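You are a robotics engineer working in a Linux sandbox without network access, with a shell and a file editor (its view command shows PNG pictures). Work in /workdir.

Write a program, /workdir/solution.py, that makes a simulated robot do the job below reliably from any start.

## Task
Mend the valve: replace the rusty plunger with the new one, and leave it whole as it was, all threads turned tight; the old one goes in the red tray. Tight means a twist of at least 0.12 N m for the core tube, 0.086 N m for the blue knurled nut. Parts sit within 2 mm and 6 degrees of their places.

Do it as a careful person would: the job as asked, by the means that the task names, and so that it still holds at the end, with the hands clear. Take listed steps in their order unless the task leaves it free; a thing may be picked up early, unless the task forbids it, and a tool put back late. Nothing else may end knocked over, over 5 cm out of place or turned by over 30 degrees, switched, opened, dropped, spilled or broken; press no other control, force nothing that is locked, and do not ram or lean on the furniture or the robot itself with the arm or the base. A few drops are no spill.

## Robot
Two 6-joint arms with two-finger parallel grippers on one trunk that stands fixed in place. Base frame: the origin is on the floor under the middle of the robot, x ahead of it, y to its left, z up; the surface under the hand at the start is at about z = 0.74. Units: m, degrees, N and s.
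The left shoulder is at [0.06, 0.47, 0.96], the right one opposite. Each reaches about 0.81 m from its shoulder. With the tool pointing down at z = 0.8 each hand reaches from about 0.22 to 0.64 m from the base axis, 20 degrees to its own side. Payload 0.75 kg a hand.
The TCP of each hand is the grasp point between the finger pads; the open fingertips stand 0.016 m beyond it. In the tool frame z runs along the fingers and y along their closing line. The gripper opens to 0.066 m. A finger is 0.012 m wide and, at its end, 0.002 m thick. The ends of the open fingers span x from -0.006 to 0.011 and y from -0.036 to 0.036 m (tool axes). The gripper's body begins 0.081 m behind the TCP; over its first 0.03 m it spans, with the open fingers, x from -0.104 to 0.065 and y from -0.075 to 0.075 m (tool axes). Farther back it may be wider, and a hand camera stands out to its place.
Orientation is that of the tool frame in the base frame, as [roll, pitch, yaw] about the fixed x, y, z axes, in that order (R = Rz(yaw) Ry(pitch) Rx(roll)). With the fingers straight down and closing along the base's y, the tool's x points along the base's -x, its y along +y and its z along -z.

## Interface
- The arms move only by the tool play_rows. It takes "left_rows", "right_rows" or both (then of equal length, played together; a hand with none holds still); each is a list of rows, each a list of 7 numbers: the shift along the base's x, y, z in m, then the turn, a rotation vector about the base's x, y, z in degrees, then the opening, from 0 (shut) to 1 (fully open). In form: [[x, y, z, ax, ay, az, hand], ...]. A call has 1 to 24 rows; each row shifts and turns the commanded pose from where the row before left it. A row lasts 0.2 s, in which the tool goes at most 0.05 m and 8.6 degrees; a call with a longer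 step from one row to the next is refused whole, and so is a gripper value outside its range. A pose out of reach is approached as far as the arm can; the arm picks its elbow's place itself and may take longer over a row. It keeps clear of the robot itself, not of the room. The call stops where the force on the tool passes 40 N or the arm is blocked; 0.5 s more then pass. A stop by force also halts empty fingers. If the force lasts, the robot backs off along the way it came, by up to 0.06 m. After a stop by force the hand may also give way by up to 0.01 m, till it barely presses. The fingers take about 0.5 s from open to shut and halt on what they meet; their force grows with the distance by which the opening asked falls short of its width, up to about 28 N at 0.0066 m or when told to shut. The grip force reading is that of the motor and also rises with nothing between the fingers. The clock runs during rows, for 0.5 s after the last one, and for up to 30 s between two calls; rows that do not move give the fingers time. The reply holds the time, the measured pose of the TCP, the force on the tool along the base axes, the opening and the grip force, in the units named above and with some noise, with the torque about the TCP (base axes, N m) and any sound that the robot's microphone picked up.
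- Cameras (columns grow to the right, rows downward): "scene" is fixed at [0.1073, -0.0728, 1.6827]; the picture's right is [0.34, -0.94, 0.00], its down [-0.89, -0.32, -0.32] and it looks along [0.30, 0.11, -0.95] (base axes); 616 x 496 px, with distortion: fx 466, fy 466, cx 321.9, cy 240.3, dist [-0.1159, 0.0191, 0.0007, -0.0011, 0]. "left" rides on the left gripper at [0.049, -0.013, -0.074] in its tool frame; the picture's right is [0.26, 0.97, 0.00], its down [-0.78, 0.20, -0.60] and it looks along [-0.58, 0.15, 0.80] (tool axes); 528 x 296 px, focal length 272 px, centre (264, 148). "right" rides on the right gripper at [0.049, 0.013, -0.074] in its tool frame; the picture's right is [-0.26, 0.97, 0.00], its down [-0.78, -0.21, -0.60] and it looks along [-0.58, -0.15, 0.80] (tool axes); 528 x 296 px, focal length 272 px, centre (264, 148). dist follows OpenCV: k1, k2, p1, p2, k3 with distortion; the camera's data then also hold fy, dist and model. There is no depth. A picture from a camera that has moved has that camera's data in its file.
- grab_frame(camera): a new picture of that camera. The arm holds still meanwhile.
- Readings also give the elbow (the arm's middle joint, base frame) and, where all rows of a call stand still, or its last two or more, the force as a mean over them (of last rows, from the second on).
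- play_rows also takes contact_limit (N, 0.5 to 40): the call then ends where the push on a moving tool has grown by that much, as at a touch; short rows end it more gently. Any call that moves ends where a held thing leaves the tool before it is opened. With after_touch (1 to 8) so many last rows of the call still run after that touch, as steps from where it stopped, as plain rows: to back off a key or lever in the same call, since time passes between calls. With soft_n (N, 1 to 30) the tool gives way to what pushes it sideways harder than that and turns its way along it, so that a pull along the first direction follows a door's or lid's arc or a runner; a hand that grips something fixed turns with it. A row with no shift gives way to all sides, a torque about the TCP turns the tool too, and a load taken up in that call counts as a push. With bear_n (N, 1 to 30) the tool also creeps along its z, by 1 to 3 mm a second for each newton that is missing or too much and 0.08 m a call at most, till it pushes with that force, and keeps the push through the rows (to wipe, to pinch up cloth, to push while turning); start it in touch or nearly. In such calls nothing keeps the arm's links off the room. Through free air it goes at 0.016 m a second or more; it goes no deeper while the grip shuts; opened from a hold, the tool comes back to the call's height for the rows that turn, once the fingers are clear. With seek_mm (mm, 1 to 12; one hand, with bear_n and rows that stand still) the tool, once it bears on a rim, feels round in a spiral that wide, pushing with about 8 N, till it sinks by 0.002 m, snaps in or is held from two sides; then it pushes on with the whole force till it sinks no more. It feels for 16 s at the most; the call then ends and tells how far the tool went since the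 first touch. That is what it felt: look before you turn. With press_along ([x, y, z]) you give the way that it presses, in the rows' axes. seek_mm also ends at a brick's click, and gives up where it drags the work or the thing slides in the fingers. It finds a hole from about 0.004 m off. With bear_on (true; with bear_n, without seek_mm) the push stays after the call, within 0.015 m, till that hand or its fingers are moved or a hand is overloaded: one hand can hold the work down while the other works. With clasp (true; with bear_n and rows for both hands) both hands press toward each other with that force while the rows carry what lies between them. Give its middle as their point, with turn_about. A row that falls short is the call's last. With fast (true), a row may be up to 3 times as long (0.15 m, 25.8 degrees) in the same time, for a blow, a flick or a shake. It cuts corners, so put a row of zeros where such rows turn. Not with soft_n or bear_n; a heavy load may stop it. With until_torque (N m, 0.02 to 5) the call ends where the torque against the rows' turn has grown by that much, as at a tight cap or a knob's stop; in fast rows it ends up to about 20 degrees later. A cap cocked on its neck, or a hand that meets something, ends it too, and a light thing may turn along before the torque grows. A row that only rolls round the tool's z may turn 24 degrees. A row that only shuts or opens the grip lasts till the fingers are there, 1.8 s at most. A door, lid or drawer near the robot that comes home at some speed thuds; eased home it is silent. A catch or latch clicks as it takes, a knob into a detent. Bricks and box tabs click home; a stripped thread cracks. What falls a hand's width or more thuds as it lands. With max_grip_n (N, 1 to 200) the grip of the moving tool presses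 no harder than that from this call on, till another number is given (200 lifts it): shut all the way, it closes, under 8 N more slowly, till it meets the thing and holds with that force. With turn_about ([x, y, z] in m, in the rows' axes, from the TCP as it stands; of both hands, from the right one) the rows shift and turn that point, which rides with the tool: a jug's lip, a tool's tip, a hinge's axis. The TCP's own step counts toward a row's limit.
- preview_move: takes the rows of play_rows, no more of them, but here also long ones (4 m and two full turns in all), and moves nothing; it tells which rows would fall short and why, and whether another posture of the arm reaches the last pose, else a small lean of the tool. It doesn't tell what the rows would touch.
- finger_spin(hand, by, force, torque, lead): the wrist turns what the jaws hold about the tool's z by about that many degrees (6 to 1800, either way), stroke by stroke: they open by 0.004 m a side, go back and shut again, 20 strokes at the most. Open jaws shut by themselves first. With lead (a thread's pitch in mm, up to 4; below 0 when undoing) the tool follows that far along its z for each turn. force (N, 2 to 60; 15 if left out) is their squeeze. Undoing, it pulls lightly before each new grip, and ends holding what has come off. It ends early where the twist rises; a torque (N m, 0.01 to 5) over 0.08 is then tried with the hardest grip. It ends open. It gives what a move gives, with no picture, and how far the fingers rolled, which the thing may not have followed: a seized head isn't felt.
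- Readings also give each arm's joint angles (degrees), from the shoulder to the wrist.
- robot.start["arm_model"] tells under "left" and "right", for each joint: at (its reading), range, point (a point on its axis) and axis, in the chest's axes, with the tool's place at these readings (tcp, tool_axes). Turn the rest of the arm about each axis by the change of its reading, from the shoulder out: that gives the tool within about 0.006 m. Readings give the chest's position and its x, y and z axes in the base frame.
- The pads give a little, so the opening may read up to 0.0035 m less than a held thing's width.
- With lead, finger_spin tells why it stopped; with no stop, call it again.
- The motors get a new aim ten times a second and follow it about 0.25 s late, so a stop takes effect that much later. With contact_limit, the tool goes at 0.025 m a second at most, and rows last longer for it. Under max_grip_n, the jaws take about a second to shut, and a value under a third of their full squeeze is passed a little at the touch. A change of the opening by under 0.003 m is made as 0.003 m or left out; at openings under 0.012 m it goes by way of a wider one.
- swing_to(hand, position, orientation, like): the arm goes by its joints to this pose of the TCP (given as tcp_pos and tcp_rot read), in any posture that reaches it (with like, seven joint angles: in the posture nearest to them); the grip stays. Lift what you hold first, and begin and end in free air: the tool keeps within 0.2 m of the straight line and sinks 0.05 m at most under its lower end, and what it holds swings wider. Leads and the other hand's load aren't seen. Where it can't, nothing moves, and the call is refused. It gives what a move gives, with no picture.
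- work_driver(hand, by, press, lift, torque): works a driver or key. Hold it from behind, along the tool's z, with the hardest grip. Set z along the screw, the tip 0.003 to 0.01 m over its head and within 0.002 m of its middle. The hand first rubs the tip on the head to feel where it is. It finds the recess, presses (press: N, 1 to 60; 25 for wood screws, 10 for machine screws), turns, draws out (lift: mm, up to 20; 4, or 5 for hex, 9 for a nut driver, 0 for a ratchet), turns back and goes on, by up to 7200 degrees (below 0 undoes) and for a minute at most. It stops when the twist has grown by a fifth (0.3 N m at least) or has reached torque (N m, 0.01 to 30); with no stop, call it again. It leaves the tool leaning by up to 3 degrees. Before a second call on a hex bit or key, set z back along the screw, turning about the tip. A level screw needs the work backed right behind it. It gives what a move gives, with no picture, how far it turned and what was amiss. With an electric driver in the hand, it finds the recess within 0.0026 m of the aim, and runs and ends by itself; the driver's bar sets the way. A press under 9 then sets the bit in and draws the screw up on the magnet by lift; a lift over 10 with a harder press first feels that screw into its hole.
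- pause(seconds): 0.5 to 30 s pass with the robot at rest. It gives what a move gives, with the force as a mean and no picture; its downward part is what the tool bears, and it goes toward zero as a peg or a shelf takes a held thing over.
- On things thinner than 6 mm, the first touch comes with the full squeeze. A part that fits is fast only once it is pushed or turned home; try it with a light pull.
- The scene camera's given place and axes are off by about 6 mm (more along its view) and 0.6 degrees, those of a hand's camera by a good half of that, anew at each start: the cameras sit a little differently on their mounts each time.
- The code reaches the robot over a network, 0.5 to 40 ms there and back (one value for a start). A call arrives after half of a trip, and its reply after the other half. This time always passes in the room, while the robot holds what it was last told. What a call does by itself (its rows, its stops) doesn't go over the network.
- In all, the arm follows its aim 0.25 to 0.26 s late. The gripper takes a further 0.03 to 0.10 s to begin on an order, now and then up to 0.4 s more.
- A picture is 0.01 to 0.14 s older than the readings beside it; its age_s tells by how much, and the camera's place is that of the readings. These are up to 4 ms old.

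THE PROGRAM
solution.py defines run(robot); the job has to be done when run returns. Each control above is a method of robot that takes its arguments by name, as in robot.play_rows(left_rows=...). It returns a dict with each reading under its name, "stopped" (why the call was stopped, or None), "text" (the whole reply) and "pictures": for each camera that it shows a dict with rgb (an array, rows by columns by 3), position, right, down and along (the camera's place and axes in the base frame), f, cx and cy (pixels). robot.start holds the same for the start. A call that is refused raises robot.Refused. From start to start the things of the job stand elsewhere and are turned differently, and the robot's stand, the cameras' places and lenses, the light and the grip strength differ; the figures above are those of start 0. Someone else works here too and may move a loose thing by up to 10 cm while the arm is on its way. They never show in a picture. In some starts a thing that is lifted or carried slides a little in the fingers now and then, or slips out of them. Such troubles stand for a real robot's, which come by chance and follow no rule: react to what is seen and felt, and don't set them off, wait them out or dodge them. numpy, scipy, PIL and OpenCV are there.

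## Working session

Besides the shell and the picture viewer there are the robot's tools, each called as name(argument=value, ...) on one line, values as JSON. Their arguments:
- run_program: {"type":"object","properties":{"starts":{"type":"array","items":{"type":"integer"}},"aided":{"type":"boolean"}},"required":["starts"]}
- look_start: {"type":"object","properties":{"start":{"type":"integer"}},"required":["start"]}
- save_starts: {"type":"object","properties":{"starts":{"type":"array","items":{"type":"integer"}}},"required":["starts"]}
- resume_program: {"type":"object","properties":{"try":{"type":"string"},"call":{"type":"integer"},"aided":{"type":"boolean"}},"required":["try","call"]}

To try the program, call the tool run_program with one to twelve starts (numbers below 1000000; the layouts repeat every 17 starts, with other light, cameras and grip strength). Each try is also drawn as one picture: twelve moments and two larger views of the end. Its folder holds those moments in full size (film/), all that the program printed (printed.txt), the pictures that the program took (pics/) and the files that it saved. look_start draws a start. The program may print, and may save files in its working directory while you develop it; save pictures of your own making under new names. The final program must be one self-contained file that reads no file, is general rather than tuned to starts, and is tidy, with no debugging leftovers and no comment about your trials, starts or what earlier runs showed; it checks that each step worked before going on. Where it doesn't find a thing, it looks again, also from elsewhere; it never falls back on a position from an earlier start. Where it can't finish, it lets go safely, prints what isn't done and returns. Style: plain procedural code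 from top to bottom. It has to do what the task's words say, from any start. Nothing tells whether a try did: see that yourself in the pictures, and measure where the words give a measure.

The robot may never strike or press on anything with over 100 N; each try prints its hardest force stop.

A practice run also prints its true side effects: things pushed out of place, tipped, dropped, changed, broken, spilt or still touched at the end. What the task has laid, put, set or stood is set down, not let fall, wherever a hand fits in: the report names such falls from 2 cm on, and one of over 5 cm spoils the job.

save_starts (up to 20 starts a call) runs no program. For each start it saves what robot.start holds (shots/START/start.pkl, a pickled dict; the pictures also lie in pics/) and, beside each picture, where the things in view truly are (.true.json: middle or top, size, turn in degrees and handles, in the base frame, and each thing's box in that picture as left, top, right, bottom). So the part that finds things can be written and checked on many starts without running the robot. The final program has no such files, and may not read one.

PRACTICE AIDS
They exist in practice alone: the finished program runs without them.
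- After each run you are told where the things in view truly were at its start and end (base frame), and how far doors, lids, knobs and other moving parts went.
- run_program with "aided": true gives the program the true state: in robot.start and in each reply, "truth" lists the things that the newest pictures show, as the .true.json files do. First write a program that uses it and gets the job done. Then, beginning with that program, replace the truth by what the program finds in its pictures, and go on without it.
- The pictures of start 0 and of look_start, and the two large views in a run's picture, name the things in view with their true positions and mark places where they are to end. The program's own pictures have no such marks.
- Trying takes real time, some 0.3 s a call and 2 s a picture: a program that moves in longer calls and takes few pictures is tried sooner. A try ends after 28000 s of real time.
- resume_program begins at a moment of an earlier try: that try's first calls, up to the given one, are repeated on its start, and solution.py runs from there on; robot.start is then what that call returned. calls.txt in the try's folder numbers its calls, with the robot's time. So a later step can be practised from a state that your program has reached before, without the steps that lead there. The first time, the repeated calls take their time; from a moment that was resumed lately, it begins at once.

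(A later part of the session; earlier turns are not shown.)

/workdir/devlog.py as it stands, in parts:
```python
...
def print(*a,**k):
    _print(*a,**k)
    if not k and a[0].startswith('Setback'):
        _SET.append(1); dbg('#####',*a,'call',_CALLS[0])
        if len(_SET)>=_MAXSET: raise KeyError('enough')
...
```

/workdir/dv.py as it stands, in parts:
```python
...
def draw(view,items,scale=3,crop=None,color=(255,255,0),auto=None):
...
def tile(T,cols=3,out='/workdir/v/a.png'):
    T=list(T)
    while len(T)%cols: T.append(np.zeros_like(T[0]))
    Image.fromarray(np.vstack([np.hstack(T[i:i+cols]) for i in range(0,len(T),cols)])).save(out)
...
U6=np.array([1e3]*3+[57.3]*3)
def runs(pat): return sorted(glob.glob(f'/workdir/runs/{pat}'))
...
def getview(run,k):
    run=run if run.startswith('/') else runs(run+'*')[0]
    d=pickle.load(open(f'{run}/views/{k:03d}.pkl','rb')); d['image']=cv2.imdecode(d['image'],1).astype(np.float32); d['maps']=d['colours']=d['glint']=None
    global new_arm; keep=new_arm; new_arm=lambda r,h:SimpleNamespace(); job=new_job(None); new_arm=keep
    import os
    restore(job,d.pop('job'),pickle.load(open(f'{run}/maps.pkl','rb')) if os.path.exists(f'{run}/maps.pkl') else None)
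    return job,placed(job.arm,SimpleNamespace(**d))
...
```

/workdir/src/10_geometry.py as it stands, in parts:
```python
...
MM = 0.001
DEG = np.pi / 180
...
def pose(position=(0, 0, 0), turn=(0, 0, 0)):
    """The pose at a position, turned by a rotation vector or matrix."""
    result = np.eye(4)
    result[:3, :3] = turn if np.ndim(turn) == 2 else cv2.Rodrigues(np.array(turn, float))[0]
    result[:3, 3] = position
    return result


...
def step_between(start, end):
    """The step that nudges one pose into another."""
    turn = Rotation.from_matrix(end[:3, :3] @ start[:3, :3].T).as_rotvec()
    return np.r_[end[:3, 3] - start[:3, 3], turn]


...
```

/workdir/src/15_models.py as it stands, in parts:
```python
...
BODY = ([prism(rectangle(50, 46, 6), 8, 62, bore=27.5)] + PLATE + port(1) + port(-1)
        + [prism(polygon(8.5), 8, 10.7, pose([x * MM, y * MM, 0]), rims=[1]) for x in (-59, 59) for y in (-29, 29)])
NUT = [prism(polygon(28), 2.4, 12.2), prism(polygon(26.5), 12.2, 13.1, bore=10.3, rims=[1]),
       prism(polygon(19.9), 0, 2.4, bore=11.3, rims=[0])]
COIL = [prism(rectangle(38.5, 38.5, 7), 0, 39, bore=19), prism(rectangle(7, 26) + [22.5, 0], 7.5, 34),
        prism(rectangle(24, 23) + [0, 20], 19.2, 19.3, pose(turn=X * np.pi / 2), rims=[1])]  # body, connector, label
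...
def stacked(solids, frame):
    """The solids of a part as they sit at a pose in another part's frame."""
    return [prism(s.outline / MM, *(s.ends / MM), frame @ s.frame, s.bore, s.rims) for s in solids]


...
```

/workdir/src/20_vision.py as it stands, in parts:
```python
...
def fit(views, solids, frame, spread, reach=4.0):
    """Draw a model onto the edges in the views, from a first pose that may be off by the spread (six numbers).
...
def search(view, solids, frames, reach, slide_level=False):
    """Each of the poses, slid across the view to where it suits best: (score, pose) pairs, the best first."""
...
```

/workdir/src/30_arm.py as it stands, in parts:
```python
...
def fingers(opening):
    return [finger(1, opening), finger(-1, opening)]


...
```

run_program(starts=[51,52,53,54,55,56,57,58,59,61,62,64], aided=true)

```text
start 51: the program ran to its end; ended at 3334 s after 1754 calls; force stops 0; side effects: new plunger on the floor; picture: runs/046_start51/film.png
truly, at the start (base frame, m): new plunger middle [0.305, -0.085, 0.763], turned 8.0 degrees; black coil middle [0.425, 0.101, 0.834], turned -90.0 degrees; core tube middle [0.425, 0.105, 0.83], turned -90.0 degrees; blue knurled nut middle [0.425, 0.105, 0.86], turned -90.0 degrees; reject tray top [0.524, 0.091, 0.744], turned 9.0 degrees; plunger holder middle [0.395, -0.085, 0.75], turned -90.0 degrees; red tray middle [0.524, 0.091, 0.752], turned 9.0 degrees; red lead middle [0.333, -0.361, 0.745]; blue lead middle [0.363, -0.373, 0.746]; blue plug middle [0.386, -0.423, 0.747], turned -90.0 degrees; valve leaflet middle [0.727, 0.028, 0.873], turned -96.0 degrees
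truly, at the end (base frame, m): plunger spring middle [0.497, 0.236, 0.748], turned -74.0 degrees; black coil middle [0.324, 0.014, 0.759], turned -60.0 degrees; core tube middle [0.317, 0.186, 0.774], turned -135.0 degrees; blue knurled nut middle [0.422, 0.239, 0.747], turned -165.0 degrees; rusty plunger middle [0.525, 0.09, 0.767], turned -89.0 degrees; reject tray top [0.524, 0.091, 0.744], turned 9.0 degrees; plunger holder middle [0.395, -0.085, 0.75], turned -90.0 degrees; red tray middle [0.524, 0.091, 0.752], turned 9.0 degrees; valve leaflet middle [0.731, 0.027, 0.873], turned -96.0 degrees; red lead middle [0.333, -0.361, 0.745]; blue lead middle [0.363, -0.373, 0.746]; blue plug middle [0.386, -0.423, 0.747], turned -90.0 degrees; red plug middle [0.386, -0.469, 0.747], turned -90.0 degrees
Setback: induced drop of new plunger in shift/park
Setback: the new plunger is nowhere to be seen
Setback: the new plunger is nowhere to be seen
Setback: the new plunger is not where it was
Setback: the new plunger is nowhere to be seen
Setback: the new plunger is nowhere to be seen
Setback: the new plunger is not where it was
Setback: the new plunger is nowhere to be seen
Setback: the new plunger is not where it was
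Setback: the new plunger is not where it was
Setback: the new plunger is nowhere to be seen
Setback: the new plunger is nowhere to be seen
Setback: the new plunger is nowhere to be seen
Setback: the new plunger is nowhere to be seen

start 52: the program ran to its end; ended at 2884 s after 1660 calls; force stops 0; side effects: valve coil on the floor; picture: runs/046_start52/film.png
truly, at the start (base frame, m): new plunger middle [0.475, 0.166, 0.763], turned -125.0 degrees; black coil middle [0.375, 0.151, 0.834], turned -90.0 degrees; core tube middle [0.375, 0.155, 0.83], turned -90.0 degrees; blue knurled nut middle [0.375, 0.155, 0.86], turned -90.0 degrees; reject tray top [0.449, 0.016, 0.744], turned -129.0 degrees; plunger holder middle [0.345, -0.035, 0.75], turned -90.0 degrees; red tray middle [0.449, 0.016, 0.752], turned -129.0 degrees; red lead middle [0.283, -0.311, 0.745]; blue lead middle [0.313, -0.323, 0.746]
truly, at the end (base frame, m): core tube middle [0.375, 0.155, 0.83], turned 57.0 degrees; blue knurled nut middle [0.375, 0.29, 0.747], turned -142.0 degrees; rusty plunger middle [0.449, 0.017, 0.767], turned 23.0 degrees; reject tray top [0.449, 0.016, 0.744], turned -129.0 degrees; plunger holder middle [0.345, -0.035, 0.75], turned -90.0 degrees; red tray middle [0.449, 0.016, 0.752], turned -129.0 degrees; red lead middle [0.283, -0.311, 0.745]; blue lead middle [0.313, -0.323, 0.746]; blue plug middle [0.336, -0.373, 0.747], turned -90.0 degrees; red plug middle [0.336, -0.419, 0.747], turned -90.0 degrees
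Setback: stopped in row 10 (left hand): the held thing left the tool; the commanded pose is now the measured one
Setback: induced drop of core tube in unscrew/draw_up
Setback: the spring isn't in its place
Setback: the spring is nowhere to be seen
Setback: the spring is nowhere to be seen
Setback: the core tube is not where it was
Setback: the coil hasn't stayed where it was put
Setback: stopped in row 6 (left hand): the held thing left the tool; the commanded pose is now the measured one
Setback: stopped in row 5 (left hand): the held thing left the tool; the commanded pose is now the measured one
Setback: induced drop of coil in shift/park
Setback: the coil is nowhere to be seen
Setback: the coil is nowhere to be seen
Setback: the coil is nowhere to be seen
Setback: the coil is nowhere to be seen

start 53: the program ran to its end; ended at 3418 s after 1752 calls; force stops 0; side effects: valve coil on the floor; picture: runs/046_start53/film.png
truly, at the start (base frame, m): new plunger middle [0.322, -0.045, 0.763], turned 172.0 degrees; black coil middle [0.375, 0.201, 0.834], turned -90.0 degrees; core tube middle [0.375, 0.205, 0.83], turned -90.0 degrees; blue knurled nut middle [0.375, 0.205, 0.86], turned -90.0 degrees; reject tray top [0.448, 0.064, 0.744], turned 149.0 degrees; plunger holder middle [0.345, 0.015, 0.75], turned -90.0 degrees; red tray middle [0.448, 0.064, 0.752], turned 149.0 degrees; red lead middle [0.283, -0.261, 0.745]; blue lead middle [0.313, -0.273, 0.746]; valve leaflet middle [0.666, 0.244, 0.873], turned -81.0 degrees; blue plug middle [0.336, -0.323, 0.747], turned -90.0 degrees
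truly, at the end (base frame, m): core tube middle [0.375, 0.205, 0.83], turned 30.0 degrees; blue knurled nut middle [0.543, 0.476, 0.747], turned 159.0 degrees; rusty plunger middle [0.451, 0.06, 0.767], turned -87.0 degrees; reject tray top [0.448, 0.064, 0.744], turned 149.0 degrees; plunger holder middle [0.345, 0.015, 0.75], turned -90.0 degrees; blue plug middle [0.336, -0.323, 0.747], turned -90.0 degrees; red plug middle [0.336, -0.369, 0.747], turned -90.0 degrees; blue lead middle [0.313, -0.273, 0.746]; red lead middle [0.283, -0.261, 0.745]; red tray middle [0.448, 0.064, 0.752], turned 149.0 degrees
Setback: induced drop of nut in park/put_down
Setback: induced drop of core tube in strip/park
Setback: induced drop of new plunger in refit/insert
Setback: induced drop of coil in refit/insert
Setback: the coil is nowhere to be seen
Setback: the coil is nowhere to be seen
Setback: the coil is not where it was
Setback: the coil is not where it was
Setback: the coil is nowhere to be seen
Setback: the coil is not where it was
Setback: the coil is nowhere to be seen
Setback: the coil is nowhere to be seen
Setback: the coil is nowhere to be seen
Setback: the coil is not where it was

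start 54: the program ran to its end; ended at 2387 s after 1037 calls; force stops 0; side effects: valve coil on the floor; picture: runs/046_start54/film.png
truly, at the start (base frame, m): new plunger middle [0.307, 0.199, 0.763], turned 118.0 degrees; black coil middle [0.375, 0.201, 0.834], turned -90.0 degrees; core tube middle [0.375, 0.205, 0.83], turned -90.0 degrees; blue knurled nut middle [0.375, 0.205, 0.86], turned -90.0 degrees; reject tray top [0.446, 0.058, 0.744], turned 113.0 degrees; plunger holder middle [0.345, 0.015, 0.75], turned -90.0 degrees; red tray middle [0.446, 0.058, 0.752], turned 113.0 degrees; red lead middle [0.283, -0.261, 0.745]; blue lead middle [0.313, -0.273, 0.746]; blue plug middle [0.336, -0.323, 0.747], turned -90.0 degrees
truly, at the end (base frame, m): new plunger middle [0.307, 0.199, 0.763], turned 118.0 degrees; core tube middle [0.375, 0.205, 0.83], turned -90.0 degrees; blue knurled nut middle [0.377, 0.339, 0.747], turned -157.0 degrees; reject tray top [0.446, 0.058, 0.744], turned 113.0 degrees; blue lead middle [0.313, -0.273, 0.746]; red lead middle [0.283, -0.261, 0.745]; blue plug middle [0.336, -0.323, 0.747], turned -90.0 degrees; red plug middle [0.336, -0.369, 0.747], turned -90.0 degrees; plunger holder middle [0.345, 0.015, 0.75], turned -90.0 degrees; red tray middle [0.446, 0.058, 0.752], turned 113.0 degrees; wiring chart middle [0.684, -0.395, 0.873], turned -90.0 degrees
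Setback: induced drop of coil in strip/park
Setback: the coil is nowhere to be seen
Setback: the coil is nowhere to be seen
Setback: the coil is nowhere to be seen
Setback: the coil is nowhere to be seen
Setback: the coil is nowhere to be seen
Setback: the coil is nowhere to be seen
Setback: the coil is nowhere to be seen
Setback: the coil is nowhere to be seen
Setback: the coil is nowhere to be seen
Not done: take the valve apart; put the rusty plunger in the tray; rebuild the valve with the new plunger

start 55: the program ran to its end; ended at 2147 s after 1143 calls; force stops 0; side effects: none; picture: runs/046_start55/film.png
truly, at the start (base frame, m): new plunger middle [0.396, 0.103, 0.763], turned -76.0 degrees; black coil middle [0.425, 0.201, 0.834], turned -90.0 degrees; core tube middle [0.425, 0.205, 0.83], turned -90.0 degrees; blue knurled nut middle [0.425, 0.205, 0.86], turned -90.0 degrees; reject tray top [0.515, 0.015, 0.744], turned -90.0 degrees; plunger holder middle [0.395, 0.015, 0.75], turned -90.0 degrees; red tray middle [0.515, 0.015, 0.752], turned -90.0 degrees; red lead middle [0.333, -0.261, 0.745]; blue lead middle [0.363, -0.273, 0.746]
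truly, at the end (base frame, m): new plunger middle [0.396, 0.103, 0.763], turned -76.0 degrees; plunger spring middle [0.35, 0.35, 0.748], turned -76.0 degrees; black coil middle [0.347, 0.261, 0.759], turned -156.0 degrees; core tube middle [0.296, 0.165, 0.774], turned -165.0 degrees; blue knurled nut middle [0.424, 0.339, 0.747], turned 146.0 degrees; rusty plunger middle [0.416, 0.21, 0.808], turned -106.0 degrees; reject tray top [0.515, 0.015, 0.744], turned -90.0 degrees; red tray middle [0.515, 0.015, 0.752], turned -90.0 degrees; plunger holder middle [0.395, 0.015, 0.75], turned -90.0 degrees; valve leaflet middle [0.686, 0.196, 0.873], turned -93.0 degrees; blue plug middle [0.386, -0.323, 0.747], turned -90.0 degrees; red lead middle [0.333, -0.261, 0.745]; blue lead middle [0.363, -0.273, 0.746]; red plug middle [0.386, -0.369, 0.747], turned -90.0 degrees
Setback: induced drop of nut in strip/park
Setback: induced drop of coil in strip/park
Setback: induced drop of spring in park/put_down
Setback: induced drop of rusty plunger in discard
Setback: the rusty plunger is nowhere to be seen
Setback: the rusty plunger is nowhere to be seen
Setback: the rusty plunger is nowhere to be seen
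Setback: the rusty plunger is nowhere to be seen
Setback: the rusty plunger is nowhere to be seen
Setback: the rusty plunger is nowhere to be seen
Setback: the rusty plunger is nowhere to be seen
Not done: put the rusty plunger in the tray; rebuild the valve with the new plunger

start 56: the program ran to its end; ended at 1629 s after 1248 calls; force stops 0; side effects: none; picture: runs/046_start56/film.png
truly, at the start (base frame, m): new plunger middle [0.349, 0.132, 0.771], turned 76.0 degrees; black coil middle [0.37, 0.16, 0.834], turned -45.0 degrees; core tube middle [0.368, 0.163, 0.83], turned -45.0 degrees; blue knurled nut middle [0.368, 0.163, 0.86], turned -45.0 degrees; reject tray top [0.53, 0.074, 0.744], turned 128.0 degrees; valve leaflet middle [0.558, 0.388, 0.873], turned -31.0 degrees; plunger holder middle [0.481, 0.007, 0.75], turned -45.0 degrees; red tray middle [0.53, 0.074, 0.752], turned 128.0 degrees
truly, at the end (base frame, m): black coil middle [0.37, 0.16, 0.834], turned -45.0 degrees; core tube middle [0.368, 0.163, 0.83], turned 89.0 degrees; blue knurled nut middle [0.368, 0.163, 0.86], turned -23.0 degrees; rusty plunger middle [0.53, 0.072, 0.751], turned -134.0 degrees; reject tray top [0.53, 0.074, 0.744], turned 128.0 degrees; red tray middle [0.53, 0.074, 0.752], turned 128.0 degrees; plunger holder middle [0.481, 0.007, 0.75], turned -45.0 degrees; valve leaflet middle [0.558, 0.388, 0.873], turned -31.0 degrees
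Setback: induced drop of core tube in put_down/lower
Setback: stopped in row 3 (left hand): the held thing left the tool; the commanded pose is now the measured one
Setback: induced drop of rusty plunger in discard
Setback: induced drop of new plunger in fetch/take
Setback: induced drop of spring in refit/insert
The valve is mended.

start 57: the program ran to its end; ended at 517 s after 410 calls; force stops 7, the hardest at 46 N; side effects: none; picture: runs/046_start57/film.png
truly, at the start (base frame, m): new plunger middle [0.328, -0.07, 0.763], turned 57.0 degrees; black coil middle [0.425, 0.101, 0.834], turned -90.0 degrees; core tube middle [0.425, 0.105, 0.83], turned -90.0 degrees; blue knurled nut middle [0.425, 0.105, 0.86], turned -90.0 degrees; reject tray top [0.5, -0.051, 0.744], turned 78.0 degrees; plunger holder middle [0.395, -0.085, 0.75], turned -90.0 degrees; red tray middle [0.5, -0.051, 0.752], turned 78.0 degrees; red lead middle [0.333, -0.361, 0.745]; blue lead middle [0.363, -0.373, 0.746]; blue plug middle [0.386, -0.423, 0.747], turned -90.0 degrees; red plug middle [0.386, -0.469, 0.747], turned -90.0 degrees
truly, at the end (base frame, m): new plunger middle [0.328, -0.07, 0.763], turned 57.0 degrees; black coil middle [0.422, 0.106, 0.835], turned 156.0 degrees; core tube middle [0.425, 0.105, 0.831], turned 160.0 degrees; blue knurled nut middle [0.425, 0.105, 0.861], turned -146.0 degrees; reject tray top [0.5, -0.051, 0.744], turned 78.0 degrees; red tray middle [0.5, -0.051, 0.752], turned 78.0 degrees; plunger holder middle [0.395, -0.085, 0.75], turned -90.0 degrees; red lead middle [0.333, -0.361, 0.745]; blue lead middle [0.363, -0.373, 0.746]; blue plug middle [0.386, -0.423, 0.747], turned -90.0 degrees;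 red plug middle [0.386, -0.469, 0.747], turned -90.0 degrees; valve leaflet middle [0.747, 0.046, 0.873], turned -95.0 degrees
Setback: stopped in row 1 (left hand): the force on the tool passed its limit at 40 N (the readings are from after the stop); the commanded pose is now the measured one
Setback: stopped in row 1 (left hand): the force on the tool passed its limit at 40 N (the readings are from after the stop); the commanded pose is now the measured one
Setback: stopped in row 3 (left hand): the force on the tool passed its limit at 40 N (the readings are from after the stop); the commanded pose is now the measured one
Setback: stopped in row 2 (left hand): the force on the tool passed its limit at 43 N (the readings are from after the stop); the commanded pose is now the measured one
Setback: stopped in row 2 (left hand): the force on the tool passed its limit at 46 N (the readings are from after the stop); the commanded pose is now the measured one
Setback: stopped in row 2 (left hand): the force on the tool passed its limit at 42 N (the readings are from after the stop); the commanded pose is now the measured one
Setback: stopped in row 2 (left hand): the force on the tool passed its limit at 44 N (the readings are from after the stop); the commanded pose is now the measured one
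Setback: the fingers didn't get a proper grip on the nut
Setback: the fingers didn't get a proper grip on the nut
Setback: the fingers didn't get a proper grip on the nut
Not done: take the valve apart; put the rusty plunger in the tray; rebuild the valve with the new plunger

start 58: the program ran to its end; ended at 4759 s after 3020 calls; force stops 0; side effects: worn plunger was dropped, not set down; picture: runs/046_start58/film.png
truly, at the start (base frame, m): new plunger middle [0.236, -0.053, 0.763], turned 177.0 degrees; black coil middle [0.375, 0.051, 0.834], turned -90.0 degrees; core tube middle [0.375, 0.055, 0.83], turned -90.0 degrees; blue knurled nut middle [0.375, 0.055, 0.86], turned -90.0 degrees; reject tray top [0.459, -0.047, 0.744], turned 59.0 degrees; plunger holder middle [0.345, -0.135, 0.75], turned -90.0 degrees; red tray middle [0.459, -0.047, 0.752], turned 59.0 degrees; valve leaflet middle [0.697, -0.052, 0.873], turned -92.0 degrees; red lead middle [0.283, -0.411, 0.745]
truly, at the end (base frame, m): black coil middle [0.375, 0.052, 0.834], turned -88.0 degrees; core tube middle [0.375, 0.055, 0.83], turned 15.0 degrees; blue knurled nut middle [0.375, 0.055, 0.86], turned -64.0 degrees; rusty plunger middle [0.44, -0.075, 0.751], turned -147.0 degrees; reject tray top [0.46, -0.048, 0.744], turned 59.0 degrees; red tray middle [0.46, -0.048, 0.752], turned 59.0 degrees; plunger holder middle [0.345, -0.135, 0.75], turned -90.0 degrees; red lead middle [0.283, -0.411, 0.745]; blue lead middle [0.313, -0.423, 0.746]; blue plug middle [0.336, -0.473, 0.747], turned -90.0 degrees; red plug middle [0.336, -0.519, 0.747], turned -90.0 degrees; valve leaflet middle [0.697, -0.052, 0.873], turned -92.0 degrees
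Setback: induced drop of nut in park/put_down
Setback: induced drop of coil in strip/park
Setback: induced drop of spring in strip/park
Setback: induced drop of rusty plunger in discard/put_down
Setback: the spring can't be taken the right way
Setback: the spring can't be taken the right way
Setback: the spring can't be taken the right way
Setback: the spring can't be taken the right way
Setback: the spring can't be taken the right way
Setback: the spring can't be taken the right way
The valve is mended.

start 59: the program ran to its end; ended at 1775 s after 1119 calls; force stops 0; side effects: plunger spring is still touched; core tube is still touched; picture: runs/046_start59/film.png
truly, at the start (base frame, m): new plunger middle [0.434, 0.077, 0.763], turned 122.0 degrees; black coil middle [0.375, 0.151, 0.834], turned -90.0 degrees; core tube middle [0.375, 0.155, 0.83], turned -90.0 degrees; blue knurled nut middle [0.375, 0.155, 0.86], turned -90.0 degrees; reject tray top [0.465, -0.035, 0.744], turned -90.0 degrees; plunger holder middle [0.345, -0.035, 0.75], turned -90.0 degrees; red tray middle [0.465, -0.035, 0.752], turned -90.0 degrees; red lead middle [0.283, -0.311, 0.745]; blue lead middle [0.313, -0.323, 0.746]; blue plug middle [0.336, -0.373, 0.747], turned -90.0 degrees
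truly, at the end (base frame, m): new plunger middle [0.375, 0.155, 0.805], turned 134.0 degrees; plunger spring middle [0.284, 0.215, 0.784], turned 104.0 degrees; black coil middle [0.484, 0.236, 0.76], turned -30.0 degrees; blue knurled nut middle [0.378, 0.289, 0.747], turned -151.0 degrees; rusty plunger middle [0.467, -0.037, 0.767], turned -121.0 degrees; reject tray top [0.465, -0.035, 0.744], turned -90.0 degrees; plunger holder middle [0.345, -0.035, 0.75], turned -90.0 degrees; blue lead middle [0.313, -0.323, 0.746]; red lead middle [0.283, -0.311, 0.745]; blue plug middle [0.336, -0.373, 0.747], turned -90.0 degrees; red tray middle [0.465, -0.035, 0.752], turned -90.0 degrees; red plug middle [0.336, -0.419, 0.747], turned -90.0 degrees; valve leaflet middle [0.707, 0.204, 0.873], turned -89.0 degrees
Setback: induced drop of coil in park/put_down
Setback: induced drop of spring in strip/park
Setback: the spring can't be taken the right way
Setback: the spring met something on its way down
Setback: the spring met something on its way down
Setback: the spring met something on its way down
Setback: the spring met something on its way down
Setback: the spring met something on its way down
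Setback: the spring met something on its way down
Setback: the spring met something on its way down
Setback: the spring met something on its way down
Setback: the spring met something on its way down
Setback: the spring met something on its way down
Setback: the spring met something on its way down

start 61: the program ran to its end; ended at 1780 s after 1030 calls; force stops 0; side effects: valve coil is still touched; picture: runs/046_start61/film.png
truly, at the start (base frame, m): new plunger middle [0.277, 0.113, 0.763], turned 133.0 degrees; black coil middle [0.425, 0.151, 0.834], turned -90.0 degrees; core tube middle [0.425, 0.155, 0.83], turned -90.0 degrees; blue knurled nut middle [0.425, 0.155, 0.86], turned -90.0 degrees; reject tray top [0.504, 0.019, 0.744], turned -129.0 degrees; plunger holder middle [0.395, -0.035, 0.75], turned -90.0 degrees; red tray middle [0.504, 0.019, 0.752], turned -129.0 degrees; red lead middle [0.333, -0.311, 0.745]; blue lead middle [0.363, -0.323, 0.746]; blue plug middle [0.386, -0.373, 0.747], turned -90.0 degrees
truly, at the end (base frame, m): new plunger middle [0.425, 0.155, 0.805], turned 85.0 degrees; plunger spring middle [0.425, 0.155, 0.828], turned 135.0 degrees; black coil middle [0.432, 0.284, 0.761], turned -26.0 degrees; core tube middle [0.437, 0.252, 0.755], turned 95.0 degrees; blue knurled nut middle [0.331, 0.223, 0.747], turned -120.0 degrees; rusty plunger middle [0.502, 0.019, 0.767], turned -98.0 degrees; reject tray top [0.504, 0.019, 0.744], turned -129.0 degrees; red tray middle [0.504, 0.019, 0.752], turned -129.0 degrees; plunger holder middle [0.395, -0.035, 0.75], turned -90.0 degrees; red lead middle [0.333, -0.311, 0.745]; blue lead middle [0.363, -0.323, 0.746]; blue plug middle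 [0.386, -0.373, 0.747], turned -90.0 degrees; valve leaflet middle [0.739, 0.079, 0.873], turned -86.0 degrees; red plug middle [0.386, -0.419, 0.747], turned -90.0 degrees
Setback: induced drop of nut in strip/park
Setback: induced drop of core tube in strip/park
Setback: induced drop of spring in strip/park
Setback: the spring is not where it was
Setback: the fingers met something on their way down to the spring
Setback: the fingers met something on their way down to the core tube
Setback: the fingers met something on their way down to the core tube
Setback: the fingers met something on their way down to the core tube
Setback: the fingers met something on their way down to the core tube
Setback: the fingers met something on their way down to the core tube
Setback: the fingers met something on their way down to the core tube
Setback: the fingers met something on their way down to the core tube
Setback: the fingers met something on their way down to the core tube
Setback: the fingers met something on their way down to the core tube

start 62: the program ran to its end; ended at 2037 s after 1440 calls; force stops 0; side effects: none; picture: runs/046_start62/film.png
truly, at the start (base frame, m): new plunger middle [0.456, 0.086, 0.763], turned -62.0 degrees; black coil middle [0.375, 0.051, 0.834], turned -90.0 degrees; core tube middle [0.375, 0.055, 0.83], turned -90.0 degrees; blue knurled nut middle [0.375, 0.055, 0.86], turned -90.0 degrees; reject tray top [0.449, -0.067, 0.744], turned 91.0 degrees; plunger holder middle [0.345, -0.135, 0.75], turned -90.0 degrees; red tray middle [0.449, -0.067, 0.752], turned 91.0 degrees; valve leaflet middle [0.678, -0.028, 0.873], turned -88.0 degrees; red lead middle [0.283, -0.411, 0.745]; blue lead middle [0.313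, -0.423, 0.746]
truly, at the end (base frame, m): black coil middle [0.375, 0.051, 0.834], turned -89.0 degrees; core tube middle [0.375, 0.055, 0.83], turned -21.0 degrees; blue knurled nut middle [0.375, 0.055, 0.86], turned -60.0 degrees; rusty plunger middle [0.451, -0.068, 0.767], turned -57.0 degrees; reject tray top [0.449, -0.067, 0.744], turned 91.0 degrees; red tray middle [0.449, -0.067, 0.752], turned 91.0 degrees; plunger holder middle [0.345, -0.135, 0.75], turned -90.0 degrees; red lead middle [0.283, -0.411, 0.745]; blue lead middle [0.313, -0.423, 0.746]; blue plug middle [0.336, -0.473, 0.747], turned -90.0 degrees; red plug middle [0.336, -0.519, 0.747], turned -90.0 degrees; valve leaflet middle [0.678, -0.028, 0.873], turned -88.0 degrees
Setback: induced drop of new plunger in refit/insert
Setback: stopped in row 5 (left hand): the held thing left the tool; the commanded pose is now the measured one
Setback: induced drop of coil in refit/insert
Setback: the coil is not where it was
Setback: induced drop of nut in refit/insert
The valve is mended.

start 64: the program ran to its end; ended at 2000 s after 1082 calls; force stops 0; side effects: none; picture: runs/046_start64/film.png
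truly, at the start (base frame, m): new plunger middle [0.365, 0.025, 0.763], turned 104.0 degrees; black coil middle [0.375, 0.151, 0.834], turned -90.0 degrees; core tube middle [0.375, 0.155, 0.83], turned -90.0 degrees; blue knurled nut middle [0.375, 0.155, 0.86], turned -90.0 degrees; reject tray top [0.471, 0.11, 0.744], turned 64.0 degrees; plunger holder middle [0.345, -0.035, 0.75], turned -90.0 degrees; red tray middle [0.471, 0.11, 0.752], turned 64.0 degrees; red lead middle [0.283, -0.311, 0.745]; blue lead middle [0.313, -0.323, 0.746]
truly, at the end (base frame, m): new plunger middle [0.365, 0.025, 0.763], turned 104.0 degrees; plunger spring middle [0.443, 0.32, 0.748], turned -59.0 degrees; black coil middle [0.483, 0.239, 0.76], turned -29.0 degrees; core tube middle [0.298, 0.294, 0.774], turned -120.0 degrees; blue knurled nut middle [0.374, 0.29, 0.747], turned -148.0 degrees; rusty plunger middle [0.368, 0.162, 0.808], turned -107.0 degrees; reject tray top [0.471, 0.11, 0.744], turned 64.0 degrees; plunger holder middle [0.345, -0.035, 0.75], turned -90.0 degrees; red tray middle [0.471, 0.11, 0.752], turned 64.0 degrees; valve leaflet middle [0.705, 0.075, 0.873], turned -91.0 degrees; blue lead middle [0.313, -0.323, 0.746]; red lead middle [0.283, -0.311, 0.745]; blue plug middle [0.336, -0.373, 0.747], turned -90.0 degrees; red plug middle [0.336, -0.419, 0.747], turned -90.0 degrees
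Setback: induced drop of rusty plunger in discard
Setback: the rusty plunger is nowhere to be seen
Setback: the rusty plunger is nowhere to be seen
Setback: the rusty plunger is nowhere to be seen
Setback: the rusty plunger is nowhere to be seen
Setback: the rusty plunger is nowhere to be seen
Setback: the rusty plunger is nowhere to be seen
Setback: the rusty plunger is nowhere to be seen
Not done: put the rusty plunger in the tray; rebuild the valve with the new plunger
```

```bash
cd /workdir; grep -n "#####" runs/046_start57/dev.txt | head -3 | cut -c1-60; sed 's/^ *//' runs/046_start57/dev.txt | awk '/> unscrew/{f=1} f' | grep -n "" | awk -F: 'NR>20' | cut -c1-118 | awk '/#####/{n++} n<1' | tail -48
```

```text
124:##### Setback: stopped in row 1 (left hand): the force o
178:##### Setback: stopped in row 1 (left hand): the force o
226:##### Setback: stopped in row 3 (left hand): the force o
21:.  153.1 [424.7  96.1 870. ] tilt [-0.6 -1.3] q6 -161 F [0.5, 1.3, 16.7] Tz 0.22 op 0.0444 1.1  
22:.  154.0 [424.6  95.6 869.3] tilt [0.2 0.1] q6 -160 F [-7.3, 9.2, 13.9] Tz 0.0 op 0.0445 1.2  
23:.  155.1 [425.1  94.7 869.2] tilt [0.1 0.1] q6 -159 F [-5.0, 5.7, 15.6] Tz 0.31 op 0.0446 1.7  
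24:.  156.2 [424.9  94.7 869.3] tilt [-0.2  0.2] q6 -160 F [-5.0, 7.1, 16.5] Tz 0.26 op 0.0448 2.8  
25:.  157.3 [425.1  94.7 869.5] tilt [-0.5 -0. ] q6 -160 F [-2.2, 3.5, 17.3] Tz 0.21 op 0.0446 1.4  
26:.  158.4 [425.1  94.6 869.5] tilt [-0.8 -0. ] q6 -161 F [-0.6, 2.3, 19.2] Tz 0.23 op 0.0446 1.6  
27:.  159.5 [425.2  94.7 869.6] tilt [-1.1  0. ] q6 -161 F [1.3, 2.1, 21.4] Tz 0.2 op 0.0445 1.9  
28:.  160.6 [425.1  95.  869.7] tilt [-1.4  0. ] q6 -161 F [1.0, 4.0, 19.1] Tz 0.03 op 0.0443 0.8  
29:.  161.7 [425.1  95.  869.9] tilt [-1.7 -0.1] q6 -161 F [0.9, 3.2, 22.1] Tz 0.07 op 0.0443 0.6  
30:.  162.6 [424.2  95.2 869.6] tilt [ 0.2 -0.6] q6 -160 F [9.3, -3.8, 8.5] Tz -0.14 op 0.0442 0.4  
31:.  163.7 [422.5  95.5 869.4] tilt [ 0.3 -0.6] q6 -160 F [4.7, -0.3, 9.8] Tz 0.0 op 0.0442 0.3  
32:.  164.8 [421.6  95.6 869.5] tilt [-0.  -0.5] q6 -160 F [3.1, -0.1, 13.5] Tz 0.13 op 0.0444 1.3  
33:.  165.9 [421.5  95.4 869.4] tilt [ 0.1 -0.4] q6 -160 F [0.2, 2.5, 15.2] Tz 0.16 op 0.0445 1.5  
34:.  167.1 [421.7  95.1 869.4] tilt [ 0.2 -0.5] q6 -160 F [-0.9, 3.3, 17.9] Tz 0.3 op 0.0445 1.9  
35:.  168.2 [421.7  95.  869.3] tilt [ 0.5 -0.2] q6 -160 F [-4.9, 6.0, 18.6] Tz 0.34 op 0.0445 1.8  
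36:.  169.5 [422.   94.6 869.3] tilt [ 0.9 -0. ] q6 -159 F [-6.2, 7.8, 21.6] Tz 0.29 op 0.0446 1.7  
37:.  170.6 [422.3  93.9 869.1] tilt [0.9 0.1] q6 -159 F [-4.5, 6.7, 24.2] Tz 0.31 op 0.0448 2.4  
38:.  171.7 [422.2  93.8 868.9] tilt [1.3 0.4] q6 -159 F [-6.1, 6.6, 23.3] Tz 0.33 op 0.0445 1.9  
39:.  172.8 [422.2  93.5 868.8] tilt [1.5 0.5] q6 -159 F [-6.1, 6.3, 25.5] Tz 0.37 op 0.0446 1.6  
40:.  174.0 [423.5  93.5 869.5] tilt [-0.5 -0.1] q6 -160 F [-8.6, 8.1, 24.8] Tz 0.47 op 0.0448 2.2  
41:.  175.1 [423.9  93.3 869.4] tilt [-0.2 -0.1] q6 -160 F [-9.1, 8.3, 28.5] Tz 0.49 op 0.0446 2.0  
42:.  176.2 [424.   93.4 869.4] tilt [-0.2  0.2] q6 -160 F [-8.9, 7.2, 24.9] Tz 0.39 op 0.0443 0.9  
43:= settle <[423.1  95.1 866.8] z[   0    0 -100] y-26> -> False
44:.  176.9 [425.7  94.6 869.3] tilt [-0.2  0.2] q6 -161 F [-0.9, -0.8, 3.2] Tz 0.07 op 0.0265 31.3 stopped in row 1 (
45:! shut_on stopped in row 1 (left hand): the force on the tool passed its limit at 40 N (the readings are from after
46:! grip_thread stopped in row 1 (left hand): the force on the tool passed its limit at 40 N (the readings are from a
47:! unscrew stopped in row 1 (left hand): the force on the tool passed its limit at 40 N (the readings are from after
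48:! strip stopped in row 1 (left hand): the force on the tool passed its limit at 40 N (the readings are from after t
```

```bash
cd /workdir && sed 's/^ *//' runs/046_start57/dev.txt | awk '/> unscrew/{f=1} f' | head -21 | cut -c1-118; grep -B70 -m1 "> strip" runs/046_start57/dev.txt | grep -e match -e leads| sed 's/^ *//' | cut -c1-120; cat > t52.py <<'E'
from dv import *
T=[]
for k in (7,17,18,19):
    job,v=getview('046_start57',k); print(k,v.t,v.stack[-1],job.valve[:3,3]*1e3,job.arm.errors/DEG,step_between(job.arm.given_mount,job.arm.mount)*U6); T.append(draw(v,[(BODY+stacked(COIL,job.coil.seat)+stacked(NUT,job.nut.seat),job.valve),(fingers(v.opening),v.tool)],scale=1.8))
tile(T,2)
E
python t52.py
```

```text
> unscrew nut call 57
> grip_thread nut -2.793 call 57
.  128.1 [278.2 -89.4 889.9] tilt [ 2.6 -5.7] q6 94 F [0.2, -1.0, -3.0] Tz 0.01 op 0.066 0.1  
.  138.8 [422.8  98.5 894. ] tilt [0.  0.1] q6 -160 F [4.8, -6.5, -1.3] Tz 0.1 op 0.066 0.0  
.  139.9 [423.7  96.5 897.3] tilt [ 0.  -0.2] q6 -161 F [-1.7, 1.5, -0.4] Tz 0.05 op 0.066 0.0  
.  141.0 [423.6  97.1 896.4] tilt [-0.1 -0.1] q6 -161 F [-4.8, 3.3, 0.2] Tz 0.05 op 0.044 0.1  
> lower <[423.9  96.5 866.2] z[   0    0 -100] y-26> call 62
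.  142.1 [423.4  96.4 891.4] tilt [-0.2 -0.1] q6 -160 F [0.7, 0.2, 1.4] Tz 0.06 op 0.044 0.0  
.  143.2 [423.9  97.1 884.6] tilt [-0.  0.] q6 -160 F [-1.7, 0.5, 1.4] Tz 0.04 op 0.044 0.1  
.  144.3 [423.6  97.  877. ] tilt [-0.2  0. ] q6 -160 F [-2.6, 2.7, 0.4] Tz 0.03 op 0.044 0.1  
.  145.4 [424.   95.7 872.7] tilt [-0.  -0.4] q6 -160 F [-1.1, 0.9, 0.4] Tz 0.03 op 0.044 0.0  
.  146.5 [424.2  96.4 870.3] tilt [ 0.1 -0.2] q6 -160 F [-0.5, -1.0, 0.5] Tz 0.08 op 0.044 0.0  
.  147.6 [423.7  96.6 869.8] tilt [-0.  -0.3] q6 -160 F [-1.9, 2.4, 4.8] Tz 0.12 op 0.044 0.2  
.  148.7 [424.   96.4 869.7] tilt [ 0.1 -0.3] q6 -160 F [0.8, -2.2, 9.5] Tz 0.16 op 0.0442 0.6  
< lower 0.003481
.  149.6 [424.   96.5 869.7] tilt [ 0.1 -0.3] q6 -160 F [0.2, -1.5, 8.9] Tz 0.22 op 0.0442 0.6  
look 17 call 71
= valve 0.63 n404 [-0.3 -1.2  0.6  0.1 -0.2 -0.1]
.  150.8 [424.5  96.3 869.6] tilt [ 0.  -0.6] q6 -160 F [-2.0, 0.2, 10.6] Tz 0.21 op 0.0442 0.7  
.  151.9 [424.3  96.4 869.9] tilt [-0.5 -0.9] q6 -161 F [-2.8, 3.2, 10.2] Tz 0.2 op 0.0443 1.3  
.  153.1 [424.7  96.1 870. ] tilt [-0.6 -1.3] q6 -161 F [0.5, 1.3, 16.7] Tz 0.22 op 0.0444 1.1  
= match fit 0.73 m0.00 n396 <[440.1 123.3 729.8] z[ -3  -6 100] y88>
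= match fit 0.71 m0.00 n490 <[425.1  97.2 740.9] z[  0   0 100] y89>
= match fit 0.68 m0.00 n546 <[425.8  96.6 736.3] z[  0   0 100] y88>
= match fit 0.66 m0.00 n460 <[426.2  96.5 735.3] z[ -1   1 100] y88>
= match fit 0.68 m0.00 n455 <[424.5  96.9 733.7] z[  0  -1 100] y88>
= match fit 0.65 m0.00 n552 <[424.   96.7 731.8] z[ -1  -1 100] y88>
= match fit 0.67 m0.00 n616 <[423.9  96.9 733. ] z[  0   0 100] y88>
= leads red tray -> fit 0.49 m0.43 n1162 <[495.3 -62.8 731.2] z[  0  -1 100] y76>
= leads plunger holder -> fit 0.69 m0.67 n404 <[388.7 -94.2 732.6] z[  0   0 100] y-1> | fit 0.20 m0.07 n199 <[391.1 396
= leads new plunger -> fit 0.57 m0.41 n196 <[322.4 -76.5 732.8] z[  0   0 100] y-0> | fit 0.31 m0.16 n111 <[349.6 379.3 
= leads new plunger -> fit 0.63 m0.31 n222 <[324.3 -77.7 734. ] z[  0   0 100] y3> | fit 0.35 m0.21 n23 <[ 521.  -298.7 
7 38.0 study_valve [423.69  96.47 732.82] [-0.   -0.21  0.33  3.16 -1.64  0.  ] [-2.85 -1.23 12.6   0.21  0.24  0.86]
17 149.6 grip_thread [423.9   96.45 733.42] [ 0.   -0.19  0.2   3.15 -1.51  0.13] [-2.84 -1.42 12.63  0.21  0.23  0.86]
18 192.8 grip_thread [423.9   96.45 733.42] [ 0.   -0.19  0.2   3.15 -1.51  0.13] [-2.84 -1.42 12.63  0.21  0.23  0.86]
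19 239.7 grip_thread [423.9   96.45 733.42] [ 0.   -0.19  0.2   3.15 -1.51  0.13] [-2.84 -1.42 12.63  0.21  0.23  0.86]
```

View /workdir/v/a.png

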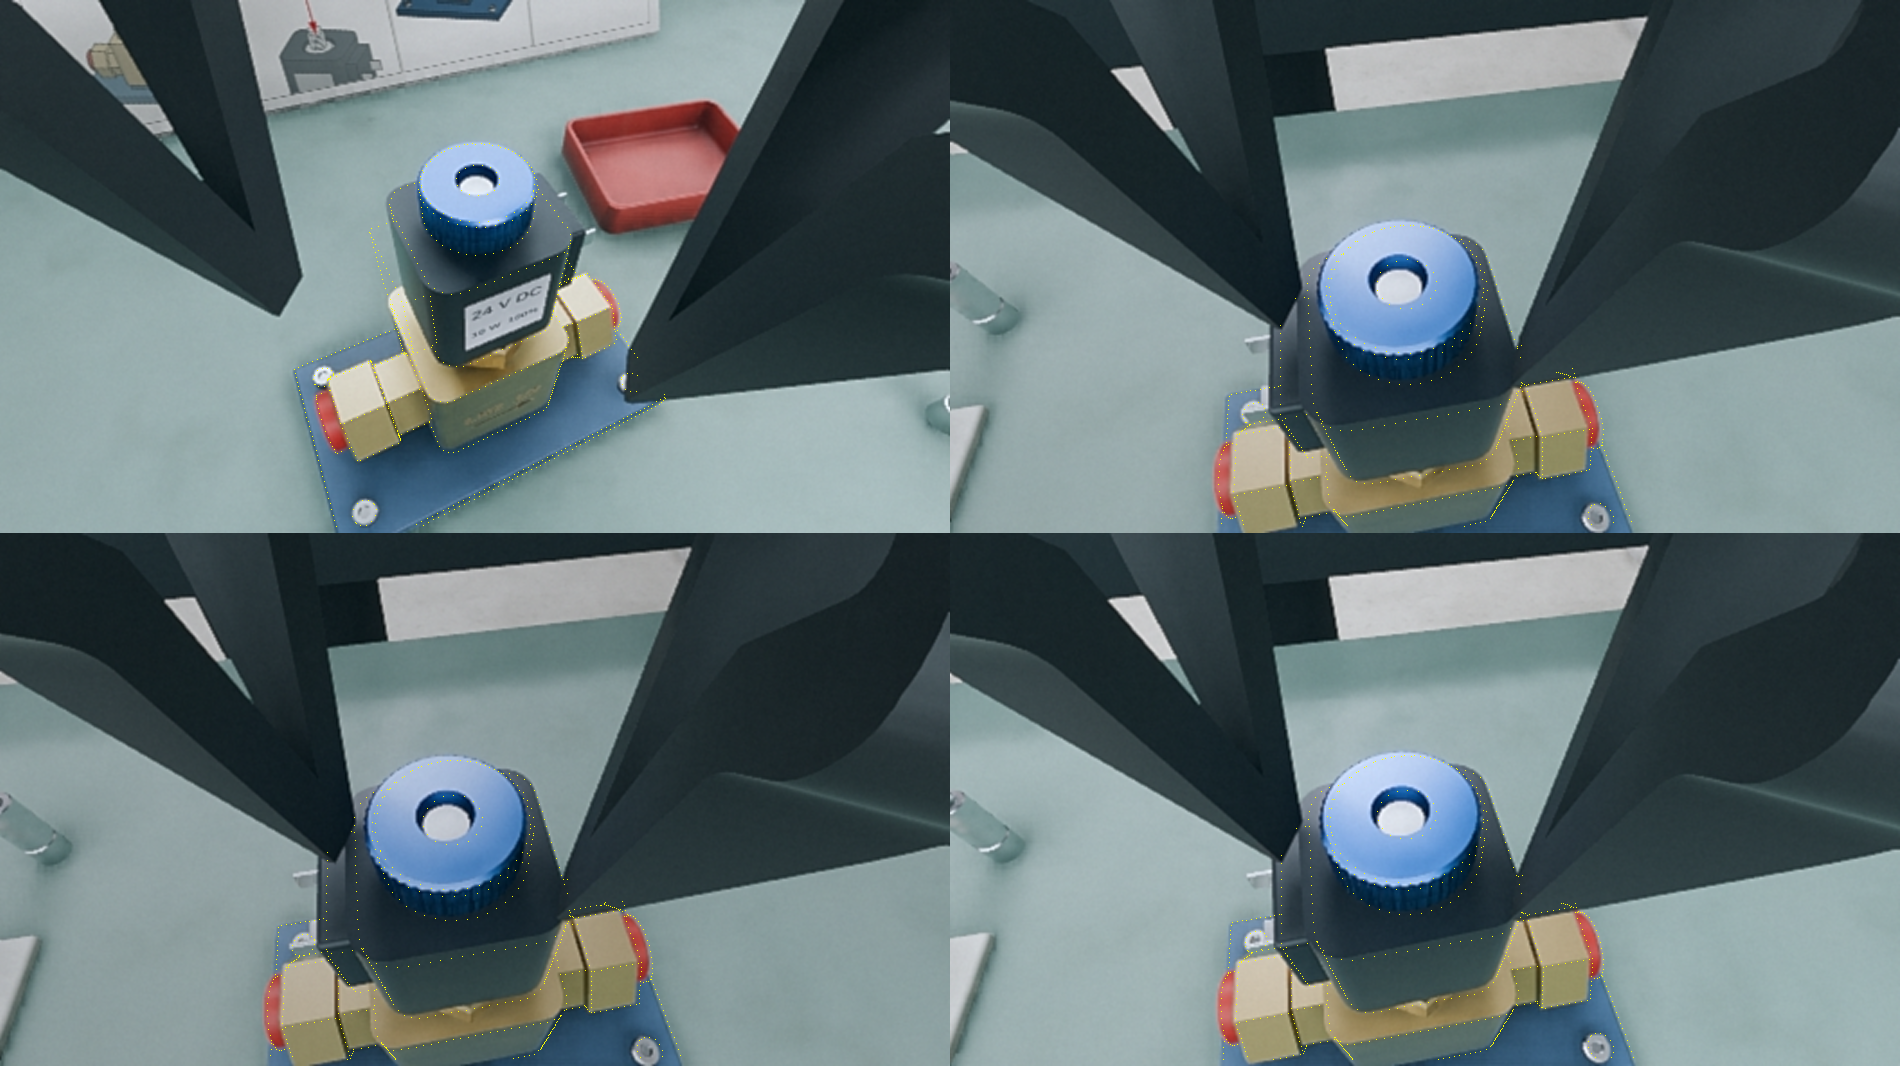

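```bash
cd /workdir && cat > t53.py <<'E'
from dv import *
for run in runs('037_*')+runs('04[56]_*'):
    job,v=getview(run,14); j0,v0=getview(run,0); arm=job.arm
    g=arm.given_mount; d=step_between(g,arm.fingers_mount); 
    local=SimpleNamespace(**{**vars(v0),'camera':g,'blockers':[]}); model=fingers(v0.opening)
    gs=search(local,model,[pose(g[:3,2]*depth) for depth in np.arange(-14,15,2)*MM],45); f=fit([local],model,gs[0][1],[4*MM]*3+[.3*DEG]*3,3)
    print(run[-11:],g[:3,:3].T@d[:3]*1e3,d[3:]/DEG,'final',g[:3,:3].T@step_between(g,arm.mount)[:3]*1e3,'z %.1f'%(job.valve[2,3]*1e3),'score %.2f'%f.score,'f',v.focal,v0.opening)
E
python t53.py
```

```text
/037_start0 [-0.15 -1.92  0.01] [ 0.12 -0.05 -0.29] final [-0.15 -1.86 -0.12] z 740.0 score 0.94 f 271.7 0.066
037_start11 [0.02 1.48 6.76] [ 0.23 -0.06 -0.63] final [-0.56  1.34  6.53] z 740.2 score 0.84 f 271.7 0.0661
037_start12 [-2.67 -0.22  4.59] [-0.07 -0.08 -0.06] final [-2.4  -0.51  4.19] z 740.1 score 0.92 f 271.7 0.0661
037_start16 [ 3.88  0.21 -3.08] [ 0.05 -0.03 -0.39] final [ 3.32  0.15 -3.19] z 740.8 score 0.91 f 271.7 0.066
037_start18 [ 0.48 -0.35 -2.97] [ 0.12  0.07 -0.53] final [ 0.48 -0.52 -3.43] z 740.8 score 0.90 f 271.7 0.0659
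037_start22 [-0.88 -2.34 -0.22] [ 0.13  0.07 -0.31] final [-0.51 -2.   -0.5 ] z 739.9 score 0.91 f 271.7 0.0659
037_start24 [-1.72 -0.24 -2.18] [ 0.01 -0.04 -0.25] final [-1.86 -0.45 -2.58] z 739.2 score 0.86 f 271.7 0.0659
037_start26 [-1.1   3.67  2.85] [ 0.05 -0.12 -0.38] final [-1.82  3.73  2.9 ] z 741.0 score 0.91 f 271.7 0.066
037_start27 [-3.83  1.22  1.8 ] [ 0.   -0.14 -0.13] final [-3.82  0.83  1.49] z 740.1 score 0.92 f 271.7 0.0661
037_start29 [ 1.36 -0.94 -2.84] [ 0.06 -0.15 -0.28] final [ 1.64 -1.17 -2.85] z 740.8 score 0.87 f 271.7 0.066
037_start50 [ 1.79 -0.33 -2.75] [-0.14 -0.03  0.1 ] final [ 1.46 -0.12 -2.68] z 740.4 score 0.93 f 271.7 0.0659
/037_start9 [-1.75  0.49  1.3 ] [ 0.31 -0.03 -0.42] final [-1.31  0.78  1.24] z 738.1 score 0.89 f 271.7 0.066
045_start34 [-2.66  2.61  0.48] [-0.1  -0.12  0.05] final [-2.36  2.49  0.27] z 739.5 score 0.92 f 271.7 0.066
045_start35 [-1.37 -3.11  3.94] [-0.04  0.09 -0.22] final [-1.22 -2.24  4.06] z 740.9 score 0.86 f 271.7 0.0661
045_start36 [ 2.29  3.48 -5.88] [ 0.05 -0.01 -0.18] final [ 1.58  3.75 -6.14] z 739.6 score 0.92 f 271.7 0.0659
045_start37 [-2.92 -0.44 -1.98] [ 0.06 -0.03 -0.36] final [-2.91  0.21 -1.85] z 740.9 score 0.92 f 271.7 0.066
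045_start38 [ 0.48  1.78 -1.19] [ 0.08 -0.15 -0.27] final [ 0.5   1.6  -1.51] z 739.6 score 0.92 f 271.7 0.0659
045_start39 [-0.23  0.3   1.01] [-0.06 -0.09  0.07] final [0.01 0.25 0.84] z 738.3 score 0.88 f 271.7 0.066
045_start41 [-3.57 -1.47 -2.71] [ 0.17 -0.11 -0.34] final [-4.19 -1.46 -2.83] z 738.8 score 0.85 f 271.7 0.0659
045_start42 [ 1.36 -0.6   0.61] [-0.1   0.01  0.1 ] final [1.45 0.01 0.66] z 739.7 score 0.94 f 271.7 0.0661
045_start43 [4.7  0.75 1.39] [-0.02 -0.1  -0.22] final [4.79 1.07 1.58] z 738.6 score 0.87 f 271.7 0.0661
045_start45 [ 3.34 -0.68 -5.66] [-0.03  0.04 -0.24] final [ 2.81 -0.08 -5.84] z 739.2 score 0.88 f 271.7 0.066
045_start46 [-2.5  -0.93 -4.59] [-0.01 -0.09 -0.2 ] final [-3.03 -0.91 -4.62] z 739.0 score 0.89 f 271.7 0.066
045_start67 [3.04 3.44 0.29] [ 0.15  0.   -0.32] final [2.96 3.68 0.09] z 739.3 score 0.92 f 271.7 0.066
046_start51 [ 0.52  0.01 -5.83] [-0.08 -0.06 -0.06] final [ 0.23 -0.03 -6.08] z 739.4 score 0.92 f 271.7 0.066
046_start52 [-2.23 -0.36 -3.3 ] [-0.08  0.03 -0.04] final [-2.03  0.23 -3.08] z 740.5 score 0.94 f 271.7 0.0661
046_start53 [1.28 0.28 0.35] [-0.01 -0.08 -0.25] final [0.64 0.67 0.38] z 740.0 score 0.87 f 271.7 0.0659
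046_start54 [-0.15 -2.21 -0.69] [ 0.08 -0.12 -0.33] final [ 0.16 -1.98 -0.71] z 740.7 score 0.86 f 271.7 0.066
046_start55 [ 0.28 -1.51  6.55] [-0.09 -0.12  0.06] final [ 0.43 -1.23  6.61] z 740.1 score 0.91 f 271.7 0.0659
046_start56 [-1.78  0.1  -4.52] [ 0.14 -0.09 -0.36] final [-1.27  0.29 -4.5 ] z 739.9 score 0.91 f 271.7 0.066
046_start57 [-1.08 -4.29 13.15] [-0.19 -0.04  0.86] final [-2.1  -5.62 11.56] z 733.4 score 0.76 f 271.7 0.066
046_start58 [  2.13   0.64 -10.75] [-0.03 -0.05 -0.03] final [  2.12   0.83 -10.75] z 737.0 score 0.89 f 271.7 0.0659
046_start59 [-2.32  2.5  -8.16] [-0.04 -0.03 -0.16] final [-2.41  2.4  -8.49] z 739.6 score 0.95 f 271.7 0.066
046_start61 [-0.13  3.7   2.62] [ 0.02 -0.01 -0.33] final [0.02 3.7  2.43] z 740.0 score 0.94 f 271.7 0.066
046_start62 [0.45 0.42 4.2 ] [ 0.12 -0.06 -0.35] final [0.04 0.52 3.82] z 739.1 score 0.87 f 271.7 0.066
046_start64 [2.95 0.2  5.37] [-0.1  -0.06 -0.14] final [3.08 0.46 5.4 ] z 740.8 score 0.92 f 271.7 0.066
```

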